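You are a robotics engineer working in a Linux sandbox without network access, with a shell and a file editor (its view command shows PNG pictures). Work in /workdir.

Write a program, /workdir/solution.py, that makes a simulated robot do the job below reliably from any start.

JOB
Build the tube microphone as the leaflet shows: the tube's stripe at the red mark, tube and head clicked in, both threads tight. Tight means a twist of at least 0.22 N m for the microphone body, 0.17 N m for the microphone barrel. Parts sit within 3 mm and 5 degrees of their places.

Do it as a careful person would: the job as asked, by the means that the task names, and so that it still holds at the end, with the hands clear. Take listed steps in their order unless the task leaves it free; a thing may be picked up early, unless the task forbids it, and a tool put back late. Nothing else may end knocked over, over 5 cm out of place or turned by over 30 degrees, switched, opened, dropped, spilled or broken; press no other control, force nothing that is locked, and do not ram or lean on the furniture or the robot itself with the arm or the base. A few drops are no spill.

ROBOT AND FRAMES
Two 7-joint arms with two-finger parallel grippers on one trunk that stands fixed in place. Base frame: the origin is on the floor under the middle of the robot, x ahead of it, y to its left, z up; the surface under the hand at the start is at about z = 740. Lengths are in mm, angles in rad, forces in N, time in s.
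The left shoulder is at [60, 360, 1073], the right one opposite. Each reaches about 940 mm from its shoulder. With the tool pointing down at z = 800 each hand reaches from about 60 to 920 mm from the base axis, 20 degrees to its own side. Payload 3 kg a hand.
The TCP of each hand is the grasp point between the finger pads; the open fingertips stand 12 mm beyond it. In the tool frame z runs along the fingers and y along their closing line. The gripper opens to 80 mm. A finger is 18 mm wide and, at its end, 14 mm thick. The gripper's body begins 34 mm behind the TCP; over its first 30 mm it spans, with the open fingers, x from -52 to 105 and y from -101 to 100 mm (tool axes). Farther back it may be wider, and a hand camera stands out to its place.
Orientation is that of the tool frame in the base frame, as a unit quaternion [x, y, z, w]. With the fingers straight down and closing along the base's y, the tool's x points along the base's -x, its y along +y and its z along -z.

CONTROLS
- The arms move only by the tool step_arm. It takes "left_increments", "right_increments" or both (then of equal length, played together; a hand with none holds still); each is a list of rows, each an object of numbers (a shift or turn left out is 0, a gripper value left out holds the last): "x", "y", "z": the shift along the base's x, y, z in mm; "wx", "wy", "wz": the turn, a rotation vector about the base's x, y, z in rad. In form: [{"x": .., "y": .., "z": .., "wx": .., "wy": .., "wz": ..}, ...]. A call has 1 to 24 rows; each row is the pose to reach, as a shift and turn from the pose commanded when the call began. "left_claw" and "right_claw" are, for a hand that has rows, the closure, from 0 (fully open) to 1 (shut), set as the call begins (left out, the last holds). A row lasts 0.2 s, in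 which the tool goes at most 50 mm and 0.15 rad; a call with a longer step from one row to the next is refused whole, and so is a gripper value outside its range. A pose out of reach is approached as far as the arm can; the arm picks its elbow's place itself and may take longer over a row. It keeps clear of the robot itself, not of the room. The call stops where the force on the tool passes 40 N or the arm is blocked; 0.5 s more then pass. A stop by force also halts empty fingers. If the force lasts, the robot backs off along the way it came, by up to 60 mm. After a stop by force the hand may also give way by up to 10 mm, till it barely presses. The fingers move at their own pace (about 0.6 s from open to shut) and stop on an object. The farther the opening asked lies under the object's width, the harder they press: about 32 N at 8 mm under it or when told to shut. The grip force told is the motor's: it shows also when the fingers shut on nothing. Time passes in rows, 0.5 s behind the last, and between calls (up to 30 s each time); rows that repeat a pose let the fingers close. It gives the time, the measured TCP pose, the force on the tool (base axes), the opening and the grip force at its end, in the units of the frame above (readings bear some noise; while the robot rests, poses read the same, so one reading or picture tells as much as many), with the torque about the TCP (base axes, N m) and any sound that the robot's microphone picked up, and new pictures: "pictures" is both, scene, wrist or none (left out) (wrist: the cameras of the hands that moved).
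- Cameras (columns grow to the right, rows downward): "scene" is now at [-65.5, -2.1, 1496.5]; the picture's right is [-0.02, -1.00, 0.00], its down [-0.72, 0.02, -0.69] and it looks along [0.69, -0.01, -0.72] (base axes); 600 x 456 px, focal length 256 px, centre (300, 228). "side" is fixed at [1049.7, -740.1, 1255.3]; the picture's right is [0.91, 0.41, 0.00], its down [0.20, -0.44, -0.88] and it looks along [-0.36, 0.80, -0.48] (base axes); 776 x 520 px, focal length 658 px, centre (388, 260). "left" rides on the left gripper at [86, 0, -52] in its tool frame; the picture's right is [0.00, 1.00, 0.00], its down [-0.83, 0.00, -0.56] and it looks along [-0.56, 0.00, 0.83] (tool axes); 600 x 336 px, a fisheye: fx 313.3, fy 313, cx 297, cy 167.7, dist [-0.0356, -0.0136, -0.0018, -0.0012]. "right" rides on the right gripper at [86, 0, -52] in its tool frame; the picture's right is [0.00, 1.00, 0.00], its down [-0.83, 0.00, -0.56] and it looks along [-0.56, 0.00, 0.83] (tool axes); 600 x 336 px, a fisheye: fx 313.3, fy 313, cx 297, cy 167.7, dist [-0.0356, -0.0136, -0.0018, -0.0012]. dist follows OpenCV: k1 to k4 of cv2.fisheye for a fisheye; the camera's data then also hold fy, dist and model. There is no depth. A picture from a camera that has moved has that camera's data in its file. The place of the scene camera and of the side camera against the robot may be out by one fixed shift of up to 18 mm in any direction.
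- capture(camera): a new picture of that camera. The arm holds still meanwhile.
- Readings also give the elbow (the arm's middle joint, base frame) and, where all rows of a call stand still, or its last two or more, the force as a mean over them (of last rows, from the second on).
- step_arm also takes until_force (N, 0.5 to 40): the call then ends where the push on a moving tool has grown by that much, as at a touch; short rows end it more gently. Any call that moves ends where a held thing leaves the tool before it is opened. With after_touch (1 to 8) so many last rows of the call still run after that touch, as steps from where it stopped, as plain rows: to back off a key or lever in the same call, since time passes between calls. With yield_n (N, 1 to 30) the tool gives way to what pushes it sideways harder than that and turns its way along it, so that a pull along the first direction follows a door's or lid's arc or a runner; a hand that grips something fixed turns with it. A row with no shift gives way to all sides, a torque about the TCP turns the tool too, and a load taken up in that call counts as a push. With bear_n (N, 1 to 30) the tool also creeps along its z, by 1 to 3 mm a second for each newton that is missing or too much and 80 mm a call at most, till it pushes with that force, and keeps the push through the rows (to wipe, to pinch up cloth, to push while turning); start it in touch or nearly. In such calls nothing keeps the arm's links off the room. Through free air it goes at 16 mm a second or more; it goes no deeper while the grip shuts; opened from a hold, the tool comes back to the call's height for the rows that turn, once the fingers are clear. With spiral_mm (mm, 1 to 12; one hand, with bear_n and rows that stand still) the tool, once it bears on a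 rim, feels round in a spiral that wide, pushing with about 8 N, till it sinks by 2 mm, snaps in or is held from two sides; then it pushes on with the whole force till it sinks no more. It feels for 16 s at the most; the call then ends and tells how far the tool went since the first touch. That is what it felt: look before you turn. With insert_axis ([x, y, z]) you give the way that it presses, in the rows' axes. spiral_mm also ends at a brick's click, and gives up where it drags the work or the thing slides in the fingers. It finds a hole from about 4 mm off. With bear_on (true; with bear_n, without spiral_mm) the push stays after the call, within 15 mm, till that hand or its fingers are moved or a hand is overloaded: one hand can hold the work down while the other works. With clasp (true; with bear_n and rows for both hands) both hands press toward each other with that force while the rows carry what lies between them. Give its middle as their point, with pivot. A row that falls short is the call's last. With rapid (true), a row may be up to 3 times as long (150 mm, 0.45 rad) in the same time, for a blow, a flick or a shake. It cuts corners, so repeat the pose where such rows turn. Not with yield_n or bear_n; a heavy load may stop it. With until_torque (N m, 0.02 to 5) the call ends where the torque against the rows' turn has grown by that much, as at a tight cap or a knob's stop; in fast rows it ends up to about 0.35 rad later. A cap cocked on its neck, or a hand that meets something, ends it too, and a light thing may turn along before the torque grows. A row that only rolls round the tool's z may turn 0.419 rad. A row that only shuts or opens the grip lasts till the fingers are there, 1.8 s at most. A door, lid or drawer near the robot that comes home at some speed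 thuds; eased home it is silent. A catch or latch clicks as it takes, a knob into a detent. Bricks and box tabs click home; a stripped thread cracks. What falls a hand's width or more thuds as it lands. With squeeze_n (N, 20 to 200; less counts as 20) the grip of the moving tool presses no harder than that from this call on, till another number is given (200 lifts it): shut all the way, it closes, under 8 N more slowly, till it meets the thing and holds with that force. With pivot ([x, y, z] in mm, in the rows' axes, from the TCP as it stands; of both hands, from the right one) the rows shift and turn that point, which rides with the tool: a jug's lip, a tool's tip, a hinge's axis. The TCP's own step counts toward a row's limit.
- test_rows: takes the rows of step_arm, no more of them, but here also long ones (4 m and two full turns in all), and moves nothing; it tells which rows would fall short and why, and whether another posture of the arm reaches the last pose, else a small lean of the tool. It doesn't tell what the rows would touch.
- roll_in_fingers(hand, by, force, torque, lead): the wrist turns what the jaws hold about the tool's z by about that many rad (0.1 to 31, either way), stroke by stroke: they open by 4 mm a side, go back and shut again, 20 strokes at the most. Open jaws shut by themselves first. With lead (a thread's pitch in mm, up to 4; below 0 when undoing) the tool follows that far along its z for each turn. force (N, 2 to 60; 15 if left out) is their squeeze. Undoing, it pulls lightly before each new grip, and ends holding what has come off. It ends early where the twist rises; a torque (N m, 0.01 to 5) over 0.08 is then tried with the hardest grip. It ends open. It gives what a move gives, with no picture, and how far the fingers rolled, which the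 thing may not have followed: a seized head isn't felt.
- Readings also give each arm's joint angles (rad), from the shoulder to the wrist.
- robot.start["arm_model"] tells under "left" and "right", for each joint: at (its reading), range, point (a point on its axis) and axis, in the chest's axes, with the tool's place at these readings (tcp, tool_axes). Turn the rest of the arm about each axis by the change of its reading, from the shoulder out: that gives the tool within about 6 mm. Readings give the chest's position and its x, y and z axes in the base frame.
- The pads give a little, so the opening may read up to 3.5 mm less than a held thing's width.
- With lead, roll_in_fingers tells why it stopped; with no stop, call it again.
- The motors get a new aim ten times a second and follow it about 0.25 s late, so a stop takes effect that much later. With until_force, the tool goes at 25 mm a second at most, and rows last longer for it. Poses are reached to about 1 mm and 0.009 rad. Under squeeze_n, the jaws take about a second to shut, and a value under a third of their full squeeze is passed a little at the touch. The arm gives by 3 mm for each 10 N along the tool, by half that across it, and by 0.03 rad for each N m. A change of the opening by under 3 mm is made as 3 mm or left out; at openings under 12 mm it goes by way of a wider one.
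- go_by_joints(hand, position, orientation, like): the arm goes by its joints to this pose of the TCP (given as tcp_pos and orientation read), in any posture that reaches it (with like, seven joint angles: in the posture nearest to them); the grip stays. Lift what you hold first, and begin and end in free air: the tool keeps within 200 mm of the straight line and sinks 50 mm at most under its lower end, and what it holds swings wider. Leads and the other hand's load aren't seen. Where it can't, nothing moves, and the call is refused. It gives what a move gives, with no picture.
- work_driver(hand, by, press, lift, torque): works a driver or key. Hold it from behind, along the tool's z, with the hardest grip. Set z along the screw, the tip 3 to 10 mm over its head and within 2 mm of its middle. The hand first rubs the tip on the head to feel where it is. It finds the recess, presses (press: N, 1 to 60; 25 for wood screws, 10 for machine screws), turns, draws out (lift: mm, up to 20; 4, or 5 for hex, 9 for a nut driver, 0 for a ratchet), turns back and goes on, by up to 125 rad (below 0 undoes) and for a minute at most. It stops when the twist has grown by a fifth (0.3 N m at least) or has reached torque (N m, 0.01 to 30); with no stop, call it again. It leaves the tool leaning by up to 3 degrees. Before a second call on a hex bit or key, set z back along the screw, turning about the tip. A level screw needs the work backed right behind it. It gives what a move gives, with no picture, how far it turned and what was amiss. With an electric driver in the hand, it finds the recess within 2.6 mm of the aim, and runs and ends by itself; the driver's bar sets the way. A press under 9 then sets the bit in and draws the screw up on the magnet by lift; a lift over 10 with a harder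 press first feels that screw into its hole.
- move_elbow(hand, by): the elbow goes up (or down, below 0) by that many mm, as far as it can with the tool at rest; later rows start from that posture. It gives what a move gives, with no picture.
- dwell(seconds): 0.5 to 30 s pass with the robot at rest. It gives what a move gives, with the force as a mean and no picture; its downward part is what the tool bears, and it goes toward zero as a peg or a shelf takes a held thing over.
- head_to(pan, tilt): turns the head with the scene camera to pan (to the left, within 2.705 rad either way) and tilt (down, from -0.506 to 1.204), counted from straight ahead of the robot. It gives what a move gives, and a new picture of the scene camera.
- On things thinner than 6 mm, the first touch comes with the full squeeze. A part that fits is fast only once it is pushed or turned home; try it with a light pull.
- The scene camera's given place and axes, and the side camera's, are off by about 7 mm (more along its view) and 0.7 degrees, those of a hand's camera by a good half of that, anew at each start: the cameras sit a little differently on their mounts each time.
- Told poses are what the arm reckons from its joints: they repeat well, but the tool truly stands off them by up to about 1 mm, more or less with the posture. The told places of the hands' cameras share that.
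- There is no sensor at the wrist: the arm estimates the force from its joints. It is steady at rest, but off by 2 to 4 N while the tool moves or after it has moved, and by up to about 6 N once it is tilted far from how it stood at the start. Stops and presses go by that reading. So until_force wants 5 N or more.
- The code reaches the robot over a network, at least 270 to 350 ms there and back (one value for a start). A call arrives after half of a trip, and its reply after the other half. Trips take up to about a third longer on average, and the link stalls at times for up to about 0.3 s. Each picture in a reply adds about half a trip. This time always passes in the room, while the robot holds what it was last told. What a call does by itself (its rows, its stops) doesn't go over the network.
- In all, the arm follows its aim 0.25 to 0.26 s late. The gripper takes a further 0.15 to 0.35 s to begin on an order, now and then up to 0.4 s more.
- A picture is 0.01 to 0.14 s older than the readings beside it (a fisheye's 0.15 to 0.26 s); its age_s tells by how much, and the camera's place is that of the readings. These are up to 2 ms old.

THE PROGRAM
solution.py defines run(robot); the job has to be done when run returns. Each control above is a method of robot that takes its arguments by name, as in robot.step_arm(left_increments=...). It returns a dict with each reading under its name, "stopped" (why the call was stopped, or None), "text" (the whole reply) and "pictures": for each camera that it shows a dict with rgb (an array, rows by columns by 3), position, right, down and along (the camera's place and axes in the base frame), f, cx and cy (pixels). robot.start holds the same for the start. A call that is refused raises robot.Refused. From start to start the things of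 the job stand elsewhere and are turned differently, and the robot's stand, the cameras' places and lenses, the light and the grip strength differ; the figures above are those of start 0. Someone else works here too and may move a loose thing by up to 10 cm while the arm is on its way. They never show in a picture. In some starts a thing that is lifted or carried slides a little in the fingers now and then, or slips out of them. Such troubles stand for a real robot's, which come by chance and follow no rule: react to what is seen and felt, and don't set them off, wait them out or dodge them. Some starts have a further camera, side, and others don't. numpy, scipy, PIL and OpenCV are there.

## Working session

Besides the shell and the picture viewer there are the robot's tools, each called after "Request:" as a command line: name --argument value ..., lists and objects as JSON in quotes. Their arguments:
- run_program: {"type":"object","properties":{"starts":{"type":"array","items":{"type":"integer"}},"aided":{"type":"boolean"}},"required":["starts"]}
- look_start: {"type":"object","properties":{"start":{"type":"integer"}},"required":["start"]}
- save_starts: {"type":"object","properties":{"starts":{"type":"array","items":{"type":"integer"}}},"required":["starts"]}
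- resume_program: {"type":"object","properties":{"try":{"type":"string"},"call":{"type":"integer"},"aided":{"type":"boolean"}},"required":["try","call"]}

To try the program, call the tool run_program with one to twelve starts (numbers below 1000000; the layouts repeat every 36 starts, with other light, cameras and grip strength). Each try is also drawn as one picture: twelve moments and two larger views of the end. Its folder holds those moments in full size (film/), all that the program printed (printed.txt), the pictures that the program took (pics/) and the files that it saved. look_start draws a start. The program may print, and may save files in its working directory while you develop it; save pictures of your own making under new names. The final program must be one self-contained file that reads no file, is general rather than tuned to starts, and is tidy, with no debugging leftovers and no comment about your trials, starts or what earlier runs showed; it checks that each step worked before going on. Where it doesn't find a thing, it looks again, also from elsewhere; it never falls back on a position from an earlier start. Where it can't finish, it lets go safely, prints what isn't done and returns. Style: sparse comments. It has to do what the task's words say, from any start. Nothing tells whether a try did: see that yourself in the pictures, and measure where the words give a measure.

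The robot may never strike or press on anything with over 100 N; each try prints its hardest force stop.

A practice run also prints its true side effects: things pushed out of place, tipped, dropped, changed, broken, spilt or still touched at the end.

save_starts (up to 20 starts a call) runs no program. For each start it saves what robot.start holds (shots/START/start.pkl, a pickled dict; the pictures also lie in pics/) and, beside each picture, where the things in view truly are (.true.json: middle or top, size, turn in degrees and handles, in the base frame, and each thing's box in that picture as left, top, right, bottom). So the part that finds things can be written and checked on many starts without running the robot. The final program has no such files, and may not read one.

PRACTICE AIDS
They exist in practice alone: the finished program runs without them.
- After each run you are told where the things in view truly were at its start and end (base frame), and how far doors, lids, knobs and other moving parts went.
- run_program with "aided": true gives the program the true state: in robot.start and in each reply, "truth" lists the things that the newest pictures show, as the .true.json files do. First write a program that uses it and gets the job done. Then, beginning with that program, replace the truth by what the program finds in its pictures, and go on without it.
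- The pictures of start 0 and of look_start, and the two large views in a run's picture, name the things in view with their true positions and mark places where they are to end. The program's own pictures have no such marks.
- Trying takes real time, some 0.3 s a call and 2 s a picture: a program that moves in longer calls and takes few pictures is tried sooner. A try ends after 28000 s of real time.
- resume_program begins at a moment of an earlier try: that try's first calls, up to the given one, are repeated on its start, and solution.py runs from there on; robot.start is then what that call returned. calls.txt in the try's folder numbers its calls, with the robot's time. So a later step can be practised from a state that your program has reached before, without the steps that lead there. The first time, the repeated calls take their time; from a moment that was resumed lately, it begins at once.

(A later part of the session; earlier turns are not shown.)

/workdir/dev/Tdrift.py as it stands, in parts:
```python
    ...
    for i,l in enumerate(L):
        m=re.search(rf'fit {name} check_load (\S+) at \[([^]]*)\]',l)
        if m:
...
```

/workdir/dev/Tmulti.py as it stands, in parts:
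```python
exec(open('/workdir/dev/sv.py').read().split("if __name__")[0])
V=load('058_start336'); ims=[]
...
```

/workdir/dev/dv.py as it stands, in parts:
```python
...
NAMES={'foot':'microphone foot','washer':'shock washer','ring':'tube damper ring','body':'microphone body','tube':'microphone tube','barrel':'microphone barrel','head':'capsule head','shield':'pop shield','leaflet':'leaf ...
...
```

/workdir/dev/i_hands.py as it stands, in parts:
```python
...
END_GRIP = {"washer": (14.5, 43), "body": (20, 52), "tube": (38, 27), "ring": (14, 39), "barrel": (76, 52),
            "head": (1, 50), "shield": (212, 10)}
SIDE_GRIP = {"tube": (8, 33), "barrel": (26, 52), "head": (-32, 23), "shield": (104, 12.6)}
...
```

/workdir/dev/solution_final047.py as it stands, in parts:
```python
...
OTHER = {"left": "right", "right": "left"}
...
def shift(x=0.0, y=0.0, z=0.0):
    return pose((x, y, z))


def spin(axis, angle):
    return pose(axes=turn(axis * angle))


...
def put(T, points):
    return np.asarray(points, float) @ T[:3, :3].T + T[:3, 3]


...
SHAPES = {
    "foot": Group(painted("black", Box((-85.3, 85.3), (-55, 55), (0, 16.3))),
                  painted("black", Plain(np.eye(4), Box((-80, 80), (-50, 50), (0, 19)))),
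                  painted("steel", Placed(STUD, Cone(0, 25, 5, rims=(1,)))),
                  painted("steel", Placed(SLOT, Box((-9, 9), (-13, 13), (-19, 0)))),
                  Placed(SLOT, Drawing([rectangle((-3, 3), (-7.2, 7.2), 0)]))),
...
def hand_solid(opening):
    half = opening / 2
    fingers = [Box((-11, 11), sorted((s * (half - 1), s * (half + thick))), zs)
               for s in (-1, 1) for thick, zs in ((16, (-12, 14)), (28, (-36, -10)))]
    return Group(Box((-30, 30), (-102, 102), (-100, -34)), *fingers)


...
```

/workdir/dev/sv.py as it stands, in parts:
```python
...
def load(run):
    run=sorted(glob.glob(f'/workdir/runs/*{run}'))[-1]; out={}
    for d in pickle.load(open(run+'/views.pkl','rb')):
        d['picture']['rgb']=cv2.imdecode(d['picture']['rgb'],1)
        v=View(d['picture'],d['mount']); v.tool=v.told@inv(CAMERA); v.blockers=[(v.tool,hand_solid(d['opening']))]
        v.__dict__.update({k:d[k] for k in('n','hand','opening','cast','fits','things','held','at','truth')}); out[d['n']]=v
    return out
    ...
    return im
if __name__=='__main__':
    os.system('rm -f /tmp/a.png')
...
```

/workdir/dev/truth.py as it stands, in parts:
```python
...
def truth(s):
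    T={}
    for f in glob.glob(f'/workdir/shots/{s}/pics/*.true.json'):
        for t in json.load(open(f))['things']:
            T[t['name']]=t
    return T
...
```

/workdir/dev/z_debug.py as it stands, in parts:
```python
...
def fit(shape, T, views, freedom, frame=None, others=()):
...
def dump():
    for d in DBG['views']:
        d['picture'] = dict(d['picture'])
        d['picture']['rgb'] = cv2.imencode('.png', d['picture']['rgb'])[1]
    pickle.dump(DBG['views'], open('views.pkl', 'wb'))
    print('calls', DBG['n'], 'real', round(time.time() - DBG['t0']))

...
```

View /tmp/a.png

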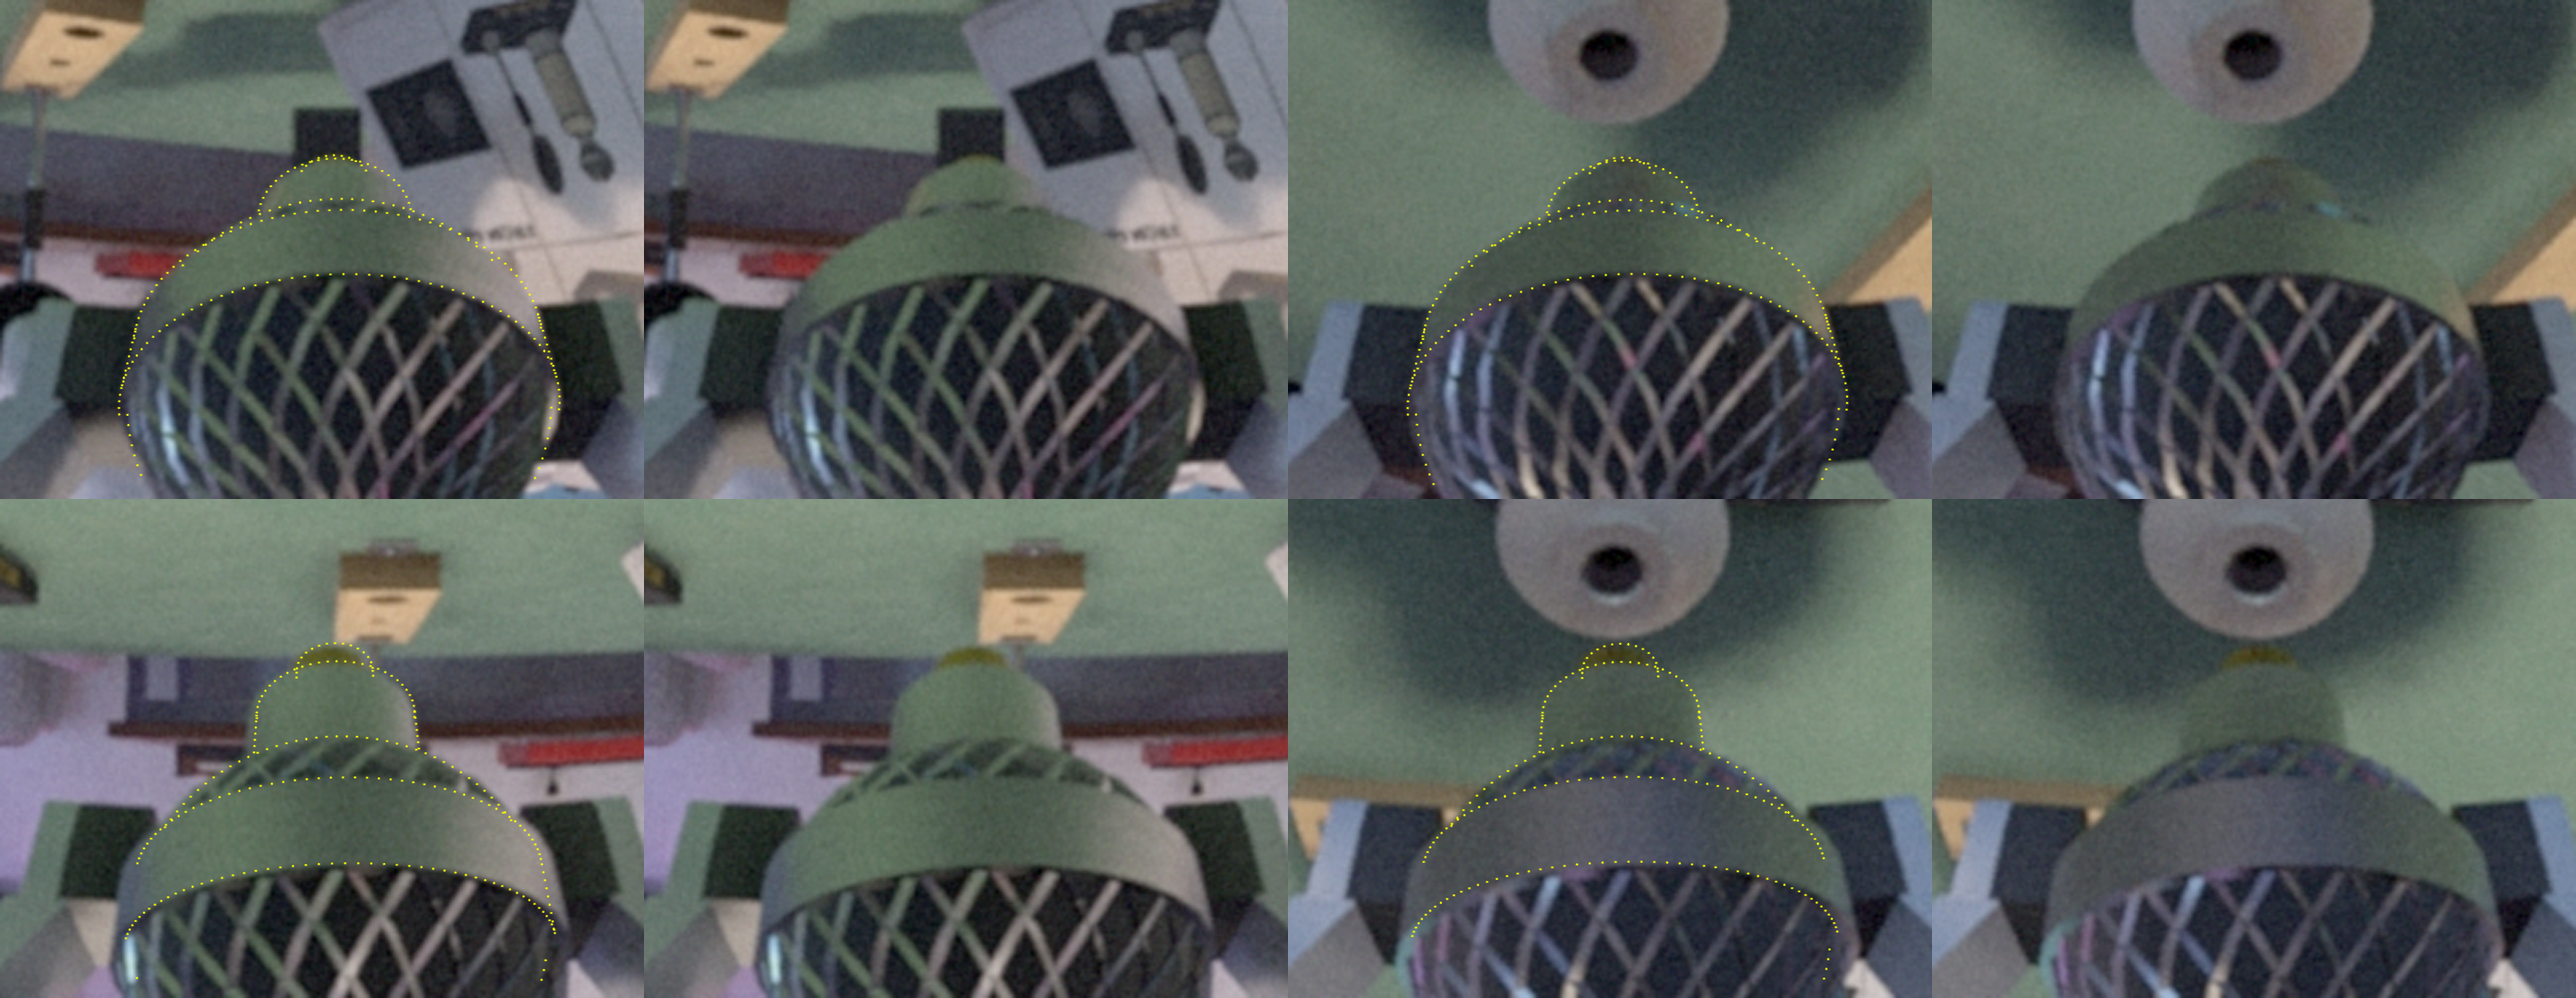

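```bash
cd /workdir/dev; ls -d /workdir/runs/*/ | sed 's/.*runs.//; s/_start.*//' | uniq -c | tail -20; cat > Twide.py <<'E'
exec(open('/workdir/dev/sv.py').read().split("if __name__")[0])
import time
MID={'head':-11,'tube':22,'barrel':52,'washer':7,'body':24,'shield':110,'ring':6}
out=[]
for run in sys.argv[2:]:
    try: V=load(run)
    except Exception as e: continue
    for n,v in V.items():
        kinds=[f[4] for f in v.fits]
        if 'check_load' in kinds: hand=v.hand; free=(3,0.2,3,1e-4,1e-4,1e-4); kind='own'
        elif 'held_in' in kinds and OTHER[v.hand] in v.held: hand=OTHER[v.hand]; free=(2,2,2,1e-4,0.05,1e-4); kind='other'
        else: continue
        name,grip=v.held[hand]; t=v.truth.get(NAMES[name])
        if name=='ring' or not t: continue
        holder=v.at[hand]
        if kind=='other':
            width=(END_GRIP if grip[2,2]<-0.7 else SIDE_GRIP)[name][1]
            v.blockers.append((holder,hand_solid(width-1.5)))
        err=lambda T:(round(float(np.linalg.norm(put(T,MID[name]*Z)-t['centre'])),1),round(float(np.degrees(np.arccos(T[2,2]))-t['tilt'])))
        T,s=fit(SHAPES[name],holder@grip,[v],free,holder)
        r=dict(run=run,n=n,name=name,kind=kind,end=grip[2,2]<-0.7,s=s,e=err(T),prior=err(holder@grip))
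        if s<0.6:
            t0=time.time()
            W=[fit(SHAPES[name],holder@shift(x,0,z)@spin(Y,a)@grip,[v],(3,free[1],3,1e-4,0.08,1e-4),holder) for x in(-7,0,7) for z in(-7,0,7) for a in(-0.16,0,0.16)]
            T2,s2=max(W,key=second); r.update(s2=s2,e2=err(T2),t=time.time()-t0)
        out.append(r)
pickle.dump(out,open(sys.argv[1],'wb'))
E
R=($(ls -d /workdir/runs/04[0-6]_start* /workdir/runs/05[578]_start* | xargs -n1 basename)); n=${#R[@]}; echo $n
export OMP_NUM_THREADS=1 OPENBLAS_NUM_THREADS=1
(python3 Twide.py /tmp/w1.pkl ${R[@]:0:n/2} & python3 Twide.py /tmp/w2.pkl ${R[@]:n/2} & wait)
```

```text
     12 038
      1 039
     12 040
     12 041
      1 042
     12 043
      1 044
      1 045
     12 046
     12 047
      2 048
      1 049
      1 050
      1 051
      1 052
      1 053
      1 054
     12 055
     12 057
     12 058
87
```

```bash
cd /workdir/dev; ls; cat Twide.py; ls -la /tmp/w1.pkl /tmp/w2.pkl
```

```text
ED.py
T1.py
Tbias.py
Tbias2.py
Tcol.py
Tcolour.py
Tcp.py
Tdbg.py
Tdrift.py
Tf4.py
Tfind.py
Tflip.py
Tload.py
Tmount.py
Tmount2.py
Tmoved.py
Tmulti.py
Tpics.py
Tput.py
Tq.py
Tr.py
Tring.py
Tring2.py
Tsh.py
Tslide.py
Tslide2.py
Tstand.py
Tstripe.py
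Tstripe2.py
Tstripe3.py
Tstripe4.py
Tstripe5.py
Tstripe6.py
Tstuck.py
Tsurvey.py
Tsw2.py
Tsw3.py
Tswing.py
Ttmp.py
Ttop.py
Ttube.py
Twash.py
Tway.py
Tway2.py
Twide.py
Tyaw.py
Tyaw2.py
a_head.py
all.sh
b_solids.py
base0.py
build.sh
c_fit.py
d_parts.py
dv.py
e_find.py
ev.py
f_arm.py
g_rig.py
h_scout.py
headings.pkl
i_hands.py
j_site.py
k_build.py
kin0.py
lg.sh
main.py
main_a.py
main_b.py
main_close.py
main_full.py
main_r.py
main_survey.py
main_x.py
mock.py
mont.py
mounts.pkl
off.py
old
old2
old3
old4
old5
old6
resume.sh
solution_debug046.py
solution_final047.py
sv.py
top.py
truth.py
z_debug.py
exec(open('/workdir/dev/sv.py').read().split("if __name__")[0])
import time
MID={'head':-11,'tube':22,'barrel':52,'washer':7,'body':24,'shield':110,'ring':6}
out=[]
for run in sys.argv[2:]:
    try: V=load(run)
    except Exception as e: continue
    for n,v in V.items():
        kinds=[f[4] for f in v.fits]
        if 'check_load' in kinds: hand=v.hand; free=(3,0.2,3,1e-4,1e-4,1e-4); kind='own'
        elif 'held_in' in kinds and OTHER[v.hand] in v.held: hand=OTHER[v.hand]; free=(2,2,2,1e-4,0.05,1e-4); kind='other'
        else: continue
        name,grip=v.held[hand]; t=v.truth.get(NAMES[name])
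        if name=='ring' or not t: continue
        holder=v.at[hand]
        if kind=='other':
            width=(END_GRIP if grip[2,2]<-0.7 else SIDE_GRIP)[name][1]
            v.blockers.append((holder,hand_solid(width-1.5)))
        err=lambda T:(round(float(np.linalg.norm(put(T,MID[name]*Z)-t['centre'])),1),round(float(np.degrees(np.arccos(T[2,2]))-t['tilt'])))
        T,s=fit(SHAPES[name],holder@grip,[v],free,holder)
        r=dict(run=run,n=n,name=name,kind=kind,end=grip[2,2]<-0.7,s=s,e=err(T),prior=err(holder@grip))
        if s<0.6:
            t0=time.time()
            W=[fit(SHAPES[name],holder@shift(x,0,z)@spin(Y,a)@grip,[v],(3,free[1],3,1e-4,0.08,1e-4),holder) for x in(-7,0,7) for z in(-7,0,7) for a in(-0.16,0,0.16)]
            T2,s2=max(W,key=second); r.update(s2=s2,e2=err(T2),t=time.time()-t0)
        out.append(r)
pickle.dump(out,open(sys.argv[1],'wb'))
-rw-r--r-- 1 agent agent 149190 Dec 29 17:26 /tmp/w1.pkl
-rw-r--r-- 1 agent agent 163809 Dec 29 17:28 /tmp/w2.pkl
```

```bash
cd /workdir/dev; cat i_hands.py; wc -l [a-y]_*.py
```

```text
# ---------------------------------------------------------------- taking and passing parts

# Height of the grasp point on a part, and the width there: from its top end, and from its side.
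END_GRIP = {"washer": (14.5, 43), "body": (20, 52), "tube": (38, 27), "ring": (14, 39), "barrel": (76, 52),
            "head": (1, 50), "shield": (212, 10)}
SIDE_GRIP = {"tube": (8, 33), "barrel": (26, 52), "head": (-32, 23), "shield": (104, 12.6)}
SPARE_GRIPS = {"tube": ((8, 33), (28, 27), (40, 27)), "barrel": ((20, 52), (50, 52), (72, 52)),
               "body": ((8, 52), (20, 52), (42, 40))}
THREADS = ("body", "barrel")
PLAY = 16
END_FOR_END = shift(z=88) @ spin(X, np.pi)  # lays the barrel's mouth on its shoulder
ROLLS = np.array([spin(Z, yaw) for yaw in YAWS])
Grasp = namedtuple("Grasp", "pose width cost")
Choice = namedtuple("Choice", "hand grasp opening posture")


def end_grasps(name, leans=(0,)):
    height, width = END_GRIP[name]
    return [Grasp(grasp(height + min(8 * abs(lean), 3) * (height < 15), yaw, lean), width, 1.5 * abs(lean))
            for yaw in (YAWS[6::12] if name == "shield" else YAWS) for lean in {*leans, *np.negative(leans)}]


def side_grasps(name, leans=(0, -0.15, 0.15, 0.3, 0.5)):
    height, width = SIDE_GRIP[name]
    yaws, backs = (YAWS[::12], (6, 9)) if name == "shield" else (YAWS, (0, 5))
    return [Grasp(grasp(height, yaw, -np.pi / 2 - lean) @ shift(z=-back), width, abs(lean) + back / 10)
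            for yaw in yaws for lean in leans for back in backs]


def any_grasps(name, T):
    """Grasps that will do to bring a part to a better place, or to turn it over."""
    leans, tilt = np.arange(-9, 10) / 8, between(T[:3, 2], Z)
    over = lambda height, yaws, rolls, width: [
        Grasp(inv(T) @ shift(*put(T, height * Z)) @ grasp(0, yaw, lean) @ spin(X, roll), width, abs(lean))
        for yaw in yaws for lean in leans[1::2] for roll in rolls]
    if name == "head":
        return over(0, YAWS, (-0.25, 0, 0.25), 50)
    if name not in SPARE_GRIPS:
        return end_grasps(name, leans[1::2])
    grasps = [Grasp(grasp(height, yaw, flip * tilt + lean) @ shift(z=-3), width, abs(lean))
              for height, width in SPARE_GRIPS[name] for yaw in YAWS for lean in leans
              for flip in ((1,) if abs(T[2, 2]) > 0.9 else (-1, 1))]
    if name == "tube":
        grasps += over(22, bearing(T[:, 2]) + np.array([-0.5, 0.5]) * np.pi, (0,), 71)
    return grasps


def from_above(tool, steep):
    return tool[2, 2] < -steep and abs(tool[2, 1]) < 0.55


def laid_down(name, G, width):
    """The most usual way in which a part held at G can be put on the table, and its rank. None if there is none."""
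    balls = hand_balls(min(width + PLAY, 80))
    for rank, rest in enumerate(RESTS[name]):
        rests = rest @ (ROLLS if name in ROUND else ROLLS[::12])
        tools = rests @ G
        free = (tools[:, 2, :3] @ balls[:, :3].T + tools[:, 2, 3:] - balls[:, 3]).min(1) > 0
        if free.any():
            return rests[free][tools[free, 2, 2].argmin()], rank
    return None, None


def held_in(view, name, grip):
    return fit(SHAPES[name], view.holder @ grip, [view], (2, 2, 2, 1e-4, 0.05, 1e-4), view.holder)


def swing_in(views, name, grip):
    """The angle by which a part has plainly swung between the fingers, or 0."""
    share = lambda swing: np.mean([held_in(view, name, spin(Y, swing) @ grip)[1] for view in views])
    kept = share(0)
    if kept > 0.6:
        return 0
    return max([(0, kept + 0.12), *((swing, share(swing)) for swing in np.arange(-5, 6) / 5)], key=second)[0]


class Hands(Scout):
    makeshift = False  # whether the held part has to be set down and taken anew

    def choose(self, name, grasps, hands=HANDS, play=PLAY, steep=0.6):
        """The hand that can best take a part, with its best grasp, or None."""
        T, options = self.things[name], []
        for width in {g.width for g in grasps}:
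            closed, opening = hand_balls(width + 4), min(width + play, 80)
            fit_for = [g for g in grasps if g.width == width and from_above(T @ g.pose, steep)
                       and (SHAPES[name].distance(put(g.pose, closed[:, :3])) > closed[:, 3]).all()]
            for hand in hands if fit_for else ():
                paths = [[*backed(T @ g.pose, 80, 40, 15, 0), moved(T @ g.pose, 25 * Z)] for g in fit_for]
                scores, postures = self.plan(hand, paths, opening, skip=(OTHER[hand], name))
                options += [(score - g.cost - 2 * abs((T @ g.pose)[2, 1]), Choice(hand, g, opening, q))
                            for score, g, q in zip(scores, fit_for, postures) if score > -np.inf]
        return max(options, key=lambda option: option[0])[1] if options else None

    def best_grasp(self, name, users):
        """A grasp that gets the part by its top end into one of these hands, at once or by passing it."""
        givers = [OTHER[hand] for hand in users]
        if self.things[name][2, 2] < 0.9:
            return name in SIDE_GRIP and self.choose(name, side_grasps(name), givers)
        return (self.choose(name, end_grasps(name), users)
                or name not in THREADS and self.choose(name, end_grasps(name, (0.15, 0.3, 0.45)), users)
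                or name == "shield" and self.choose(name, side_grasps(name, (-0.3, -0.4, -0.5)), givers, steep=0))

    def spare_grasp(self, name, below=np.inf):
        """A grasp from which the part can be set down elsewhere, on a rest ranked below this."""
        T, ranked, steep = self.things[name], {}, 0.35 + 0.25 * self.caution
        if name == "shield" and T[2, 2] > 0.9:
            return self.choose(name, end_grasps(name, (0, 0.3)))
        for g in any_grasps(name, T) if name in ROUND else side_grasps(name):
            rest, rank = laid_down(name, g.pose, g.width) if from_above(T @ g.pose, steep) else (None, None)
            if rest is not None and rank < below:
                ranked.setdefault(rank, []).append(g._replace(cost=g.cost + 1 + (rest @ g.pose)[2, 2]))
        choices = (self.choose(name, ranked[rank], play=play, steep=steep) for rank in sorted(ranked) for play in (PLAY, 8))
        return next(filter(None, choices), None)

    def sight(self, hand, name):
        """Looks at a thing close up. Tells whether it is there."""
        view, T = self.look(hand), self.things[name]
        if name == "foot":
            self.sight_work(view)
            return True
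        if T[2, 2] > 0.9 and (name == "shield" or T[2, 3] > TABLE + 10):
            return self.note(name, *fit(SHAPES[name], T, [view], STANDING, others=self.known(name, "rack")), 0.3)
        return self.spot(name, view)

    def close_in(self, hand, name, G, width, T):
        """Feels its way to the grasp G on a part at T, and shuts the fingers. Draws back if that fails."""
        opening = self.opening(hand)
        self.glide(hand, T @ G @ shift(z=-25))
        self.step(hand, T @ G, 25, until_force=12)
        if gap(self.at[hand], T @ G) < 4:
            self.jaws(hand, max(width - (5.5 if name == "ring" else 12), 0))
        if not width - min(8, width / 2) < self.opening(hand) < width + 5.5 or self.slack(hand):
            self.makeshift = True
            self.jaws(hand, opening)
            self.glide(hand, T @ G @ shift(z=-80))
            raise Trouble(f"the fingers didn't get hold of the {name}")
        self.held[hand], self.widths[hand] = (name, inv(G)), self.opening(hand)

    def pick(self, name, choice):
        """Grips a part, unless a close look shows that the grasp won't do."""
        hand, G, planned = choice.hand, choice.grasp.pose, self.things[name]
        self.park(OTHER[hand])
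        self.jaws(hand, choice.opening)
        self.travel(hand, choice.posture)
        for distance in (80, 40):
            if not self.sight(hand, name):
                raise Trouble(f"the {name} isn't where it was")
            T = rolled_like(self.things[name], planned) if name in ROUND else self.things[name]
            path = backed(T @ G, distance, 40, 15, 0)
            if (gap(T, planned) > 15 or between(T[:3, 2], planned[:3, 2]) > 0.3
                    or self.plan(hand, [path], choice.opening, from_here=True, skip=(name,))[0][0] == -np.inf):
                return False
            self.glide(hand, path[0])
            self.glide(hand, path[1])
            planned = T
        self.close_in(hand, name, G, choice.grasp.width, T)
        del self.things[name]
        return True

    def check_load(self, hand):
        """A picture of the held part, which also tells how far that has slid in the fingers."""
        view, (name, grip) = self.look(hand), self.held[hand]
        T, share = fit(SHAPES[name], view.tool @ grip, [view], (3, 0.2, 3, 1e-4, 1e-4, 1e-4), view.tool)
        if share > 0.35 and name != "ring":  # the ring is squeezed out of its shape
            self.held[hand] = name, inv(view.tool) @ T
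        return view

    def open_up(self, hand):
        name, grip = self.held.pop(hand)
        self.things[name] = self.at[hand] @ grip
        self.jaws(hand, min(self.widths[hand] + PLAY, 80))

    def let_go(self, hand, back=60):
        if hand in self.held:
            self.open_up(hand)
        self.glide(hand, self.at[hand] @ shift(z=-back))

    def free_spots(self):
        """Places on the mat, the roomiest and nearest to the middle first."""
        spots = lattice(range(440, 821, 30), range(-330, 331, 30), (TABLE + 20,), 0)[:, :3]
        room = np.minimum(self.room(spots), self.room(spots + 80 * Z))
        merit = np.minimum(room, 130) - 0.15 * np.linalg.norm(spots[:, :2] - (600, 0), axis=1)
        return [shift(*spots[k, :2], TABLE) for k in np.argsort(-merit) if room[k] > 55]

    def put_down(self, hand, users=None):
        """Sets the held part down, where it can be taken well for these hands."""
        self.check_load(hand)
        name, grip = self.held[hand]
        rest, rank = laid_down(name, inv(grip) @ shift(z=-2), self.widths[hand])
        for spot in self.free_spots()[:40] if rest is not None else ():
            places = spot @ ROLLS @ rest
            paths = [[moved(T, 65 * Z), *backed(T, 0, 60)] for T in places @ inv(grip)]
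            scores, postures = self.plan(hand, paths, self.widths[hand] + PLAY, (name, grip), floor=TABLE - 2, skip=(OTHER[hand],))
            for k in np.argsort(-scores)[:min(4, (scores > -np.inf).sum())]:
                self.things[name] = places[k]
                handy = not users or self.best_grasp(name, users) or rank and self.spare_grasp(name, rank)
                del self.things[name]
                if handy:
                    self.park(OTHER[hand])
                    self.travel(hand, postures[k])
                    for force in (6, 18):  # a part that hangs askew touches early, and is pressed flat
                        if gap(self.at[hand], paths[k][1]) > 6:
                            self.step(hand, moved(paths[k][1], -3 * Z), 18, until_force=force)
                    self.let_go(hand)
                    self.things[name] = places[k]
                    return
        raise Trouble(f"there is no room to set the {name} down")

    def meet(self, holder, own, theirs, opening):
        """Slants the held part between the hands, and brings the other one before the grasp `theirs`."""
        other = OTHER[holder]
        name, grip = self.held[holder]
        grip = rolled_like(grip, inv(own))
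        self.held[holder] = name, grip
        side = self.arms[holder if own[2, 2] < -0.7 else other].side
        sites = np.array([shift(x, y, z) @ spin(Z, yaw + side * np.pi / 2) @ spin(Y, np.pi / 4) @ shift(z=-END_GRIP[name][0])
                          for x in range(450, 751, 60) for y in range(-200, 201, 100) for z in (860, 900, 950, 1000)
                          for yaw in (-0.5, 0, 0.5)])
        sweep = circle(110, END_GRIP[name][0] + 55, 20)[0]
        sites = sites[[self.room(put(T, sweep)).min() > 40 for T in sites]]
        holding, first = self.plan(holder, [backed(T @ inv(grip), 0, 50, 100) for T in sites], 60, (name, grip), skip=(other,))
        coming, _ = self.plan(other, [backed(T @ theirs, 80, 40, 0) for T in sites], opening, skip=(holder,))
        merit = holding + coming - sites[:, 2, 3] / 150
        for k in np.argsort(-merit)[:min(12, (merit > -np.inf).sum())]:
            if self.plan(other, [backed(sites[k] @ theirs, 80, 40, 0)], opening, partner=first[k], skip=(name,))[0][0] > -np.inf:
                self.park(other)
                self.travel(holder, first[k])
                self.jaws(other, opening)
                self.check_load(holder)
                self.go(other, [backed(self.at[holder] @ self.held[holder][1] @ theirs, 80, 40, 0)], skip=(name,))
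                return
        raise Trouble(f"there is no room for both hands at the {name}")

    def watch(self, holder):
        """The other hand's picture of the held part."""
        view = self.look(OTHER[holder])
        view.holder = self.at[holder]
        view.blockers.append((view.holder, hand_solid(self.opening(holder))))
        return view

    def face(self, holder):
        """Brings the other hand before the free end of the held part. Gives its grasp and width there."""
        name, grip = self.held[holder]
        end = grasp(END_GRIP[name][0], np.pi if name in ROUND else np.pi / 2), END_GRIP[name][1]
        side = side_grasps(name)[0][:2]
        own, theirs = (end, side) if grip[2, 2] < -0.7 else (side, end)
        self.meet(holder, own[0], theirs[0], theirs[1] + PLAY)
        return theirs

    def hand_over(self, giver):
        """Passes a part that is held from its side to the other hand's grip on its top end, or the other way."""
        taker, name = OTHER[giver], self.held[giver][0]
        G, width = self.face(giver)
        for _ in range(2):
            view, grip = self.watch(giver), self.held[giver][1]
            T, share = held_in(view, name, grip)
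            if name == "barrel" and held_in(view, name, grip @ END_FOR_END)[1] > share + 0.12:
                self.held[giver], self.makeshift = (name, grip @ END_FOR_END), True
                raise Trouble("the barrel is the wrong way round")
            self.glide(taker, T @ G @ shift(z=-50))
        self.close_in(taker, name, G, width, T)
        del self.held[giver]
        self.jaws(giver, 80)
        self.glide(giver, self.at[giver] @ shift(z=-80))

    def pushes(self, name, way):
        """Paths on which the shut fingers come down just behind a part, and push it this way."""
        T, balls = self.things[name], hand_balls(0)
        for x, y, yaw, lean, roll in self.random.uniform(-1, 1, (200, 5)) * (8, 8, np.pi, 0.4, 0.3):
            tool = shift(*put(T, BULK[name][:, :3]).mean(0)[:2] + (x, y), TABLE + 18) @ grasp(0, yaw, lean) @ spin(X, roll)
            while (SHAPES[name].distance(put(inv(T) @ tool, balls[:, :3])) - balls[:, 3]).min() < 5:
                tool = moved(tool, -4 * way)
            yield [*backed(tool, 80, 0), moved(tool, 30 * way), *backed(moved(tool, 60 * way), 0, 80)]

    def push_clear(self, name):
        """Pushes a part that no grasp fits to where one does, or else towards more room."""
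        T, paths, gains = self.things[name], [], []
        for way in ROLLS[:, :3, 0] if name in ROUND else ():
            rooms = [self.room(put(T, BULK[name][:, :3]) + length * way, name).min() for length in range(0, 61, 10)]
            if min(rooms) > min(rooms[0] - 1, 8):
                self.things[name] = moved(T, 45 * way)
                handy = bool(self.spare_grasp(name))
                self.things[name] = T
                if handy or min(rooms[-1], 60) > rooms[0] + 5:
                    paths += self.pushes(name, way)
                    gains += [3 * handy + min(rooms[-1], 90) / 30 - 3 * path[0][2, 2] for path in paths[len(gains):]]
        rates = {hand: (self.plan(hand, paths, 0, skip=(OTHER[hand], name))[0] + gains).max() for hand in HANDS if paths}
        hand, rate = max(rates.items(), key=second, default=(None, -np.inf))
        if rate == -np.inf:
            raise Trouble(f"no hand can take the {name}")
        self.park(OTHER[hand])
        self.jaws(hand, 0)
        _, begin, _, end, _ = paths[self.go(hand, paths, -np.array(gains), skip=(name,))]
        self.glide(hand, begin @ shift(z=-30))
        if not self.step(hand, begin, 25, until_force=8):
            self.step(hand, end, 20, until_force=10)
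        self.things[name] = moved(self.things[name], 0.7 * (self.at[hand] - begin)[:3, 3] * (1, 1, 0))
        self.let_go(hand, 80)
        self.jaws(hand, 80)
        self.spot(name, self.look(hand))

    def take(self, name, users):
        """Gets a part by its top end into one of these hands, and tells which."""
        for _ in range(14):
            hand = next(iter(self.held), None)
            if hand and self.makeshift:
                self.empty(users)
            elif hand and self.held[hand][1][2, 2] > -0.7:
                self.hand_over(hand)
            elif hand:
                return hand
            elif name not in self.things:
                raise Trouble(f"the {name} isn't to be seen")
            else:
                best = self.best_grasp(name, users)
                choice, self.makeshift = best or self.spare_grasp(name), not best
                if not choice and self.caution > 0:
                    self.caution -= 0.5
                elif not choice:
                    self.push_clear(name)
                elif self.pick(name, choice):
                    self.glide(choice.hand, moved(self.at[choice.hand], 25 * Z), 60)
        raise Trouble(f"no hand can take the {name}")

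    def empty(self, users=None):
        """Sets down what is held."""
        for hand, (name, grip) in list(self.held.items()):
            if laid_down(name, inv(grip) @ shift(z=-2), self.widths[hand])[0] is None and name in SIDE_GRIP:
                self.hand_over(hand)
            self.put_down(next(iter(self.held)), users)
   98 a_head.py
  162 b_solids.py
  175 c_fit.py
   69 d_parts.py
  170 e_find.py
  117 f_arm.py
  245 g_rig.py
  157 h_scout.py
  332 i_hands.py
  153 j_site.py
  347 k_build.py
 2025 total
```

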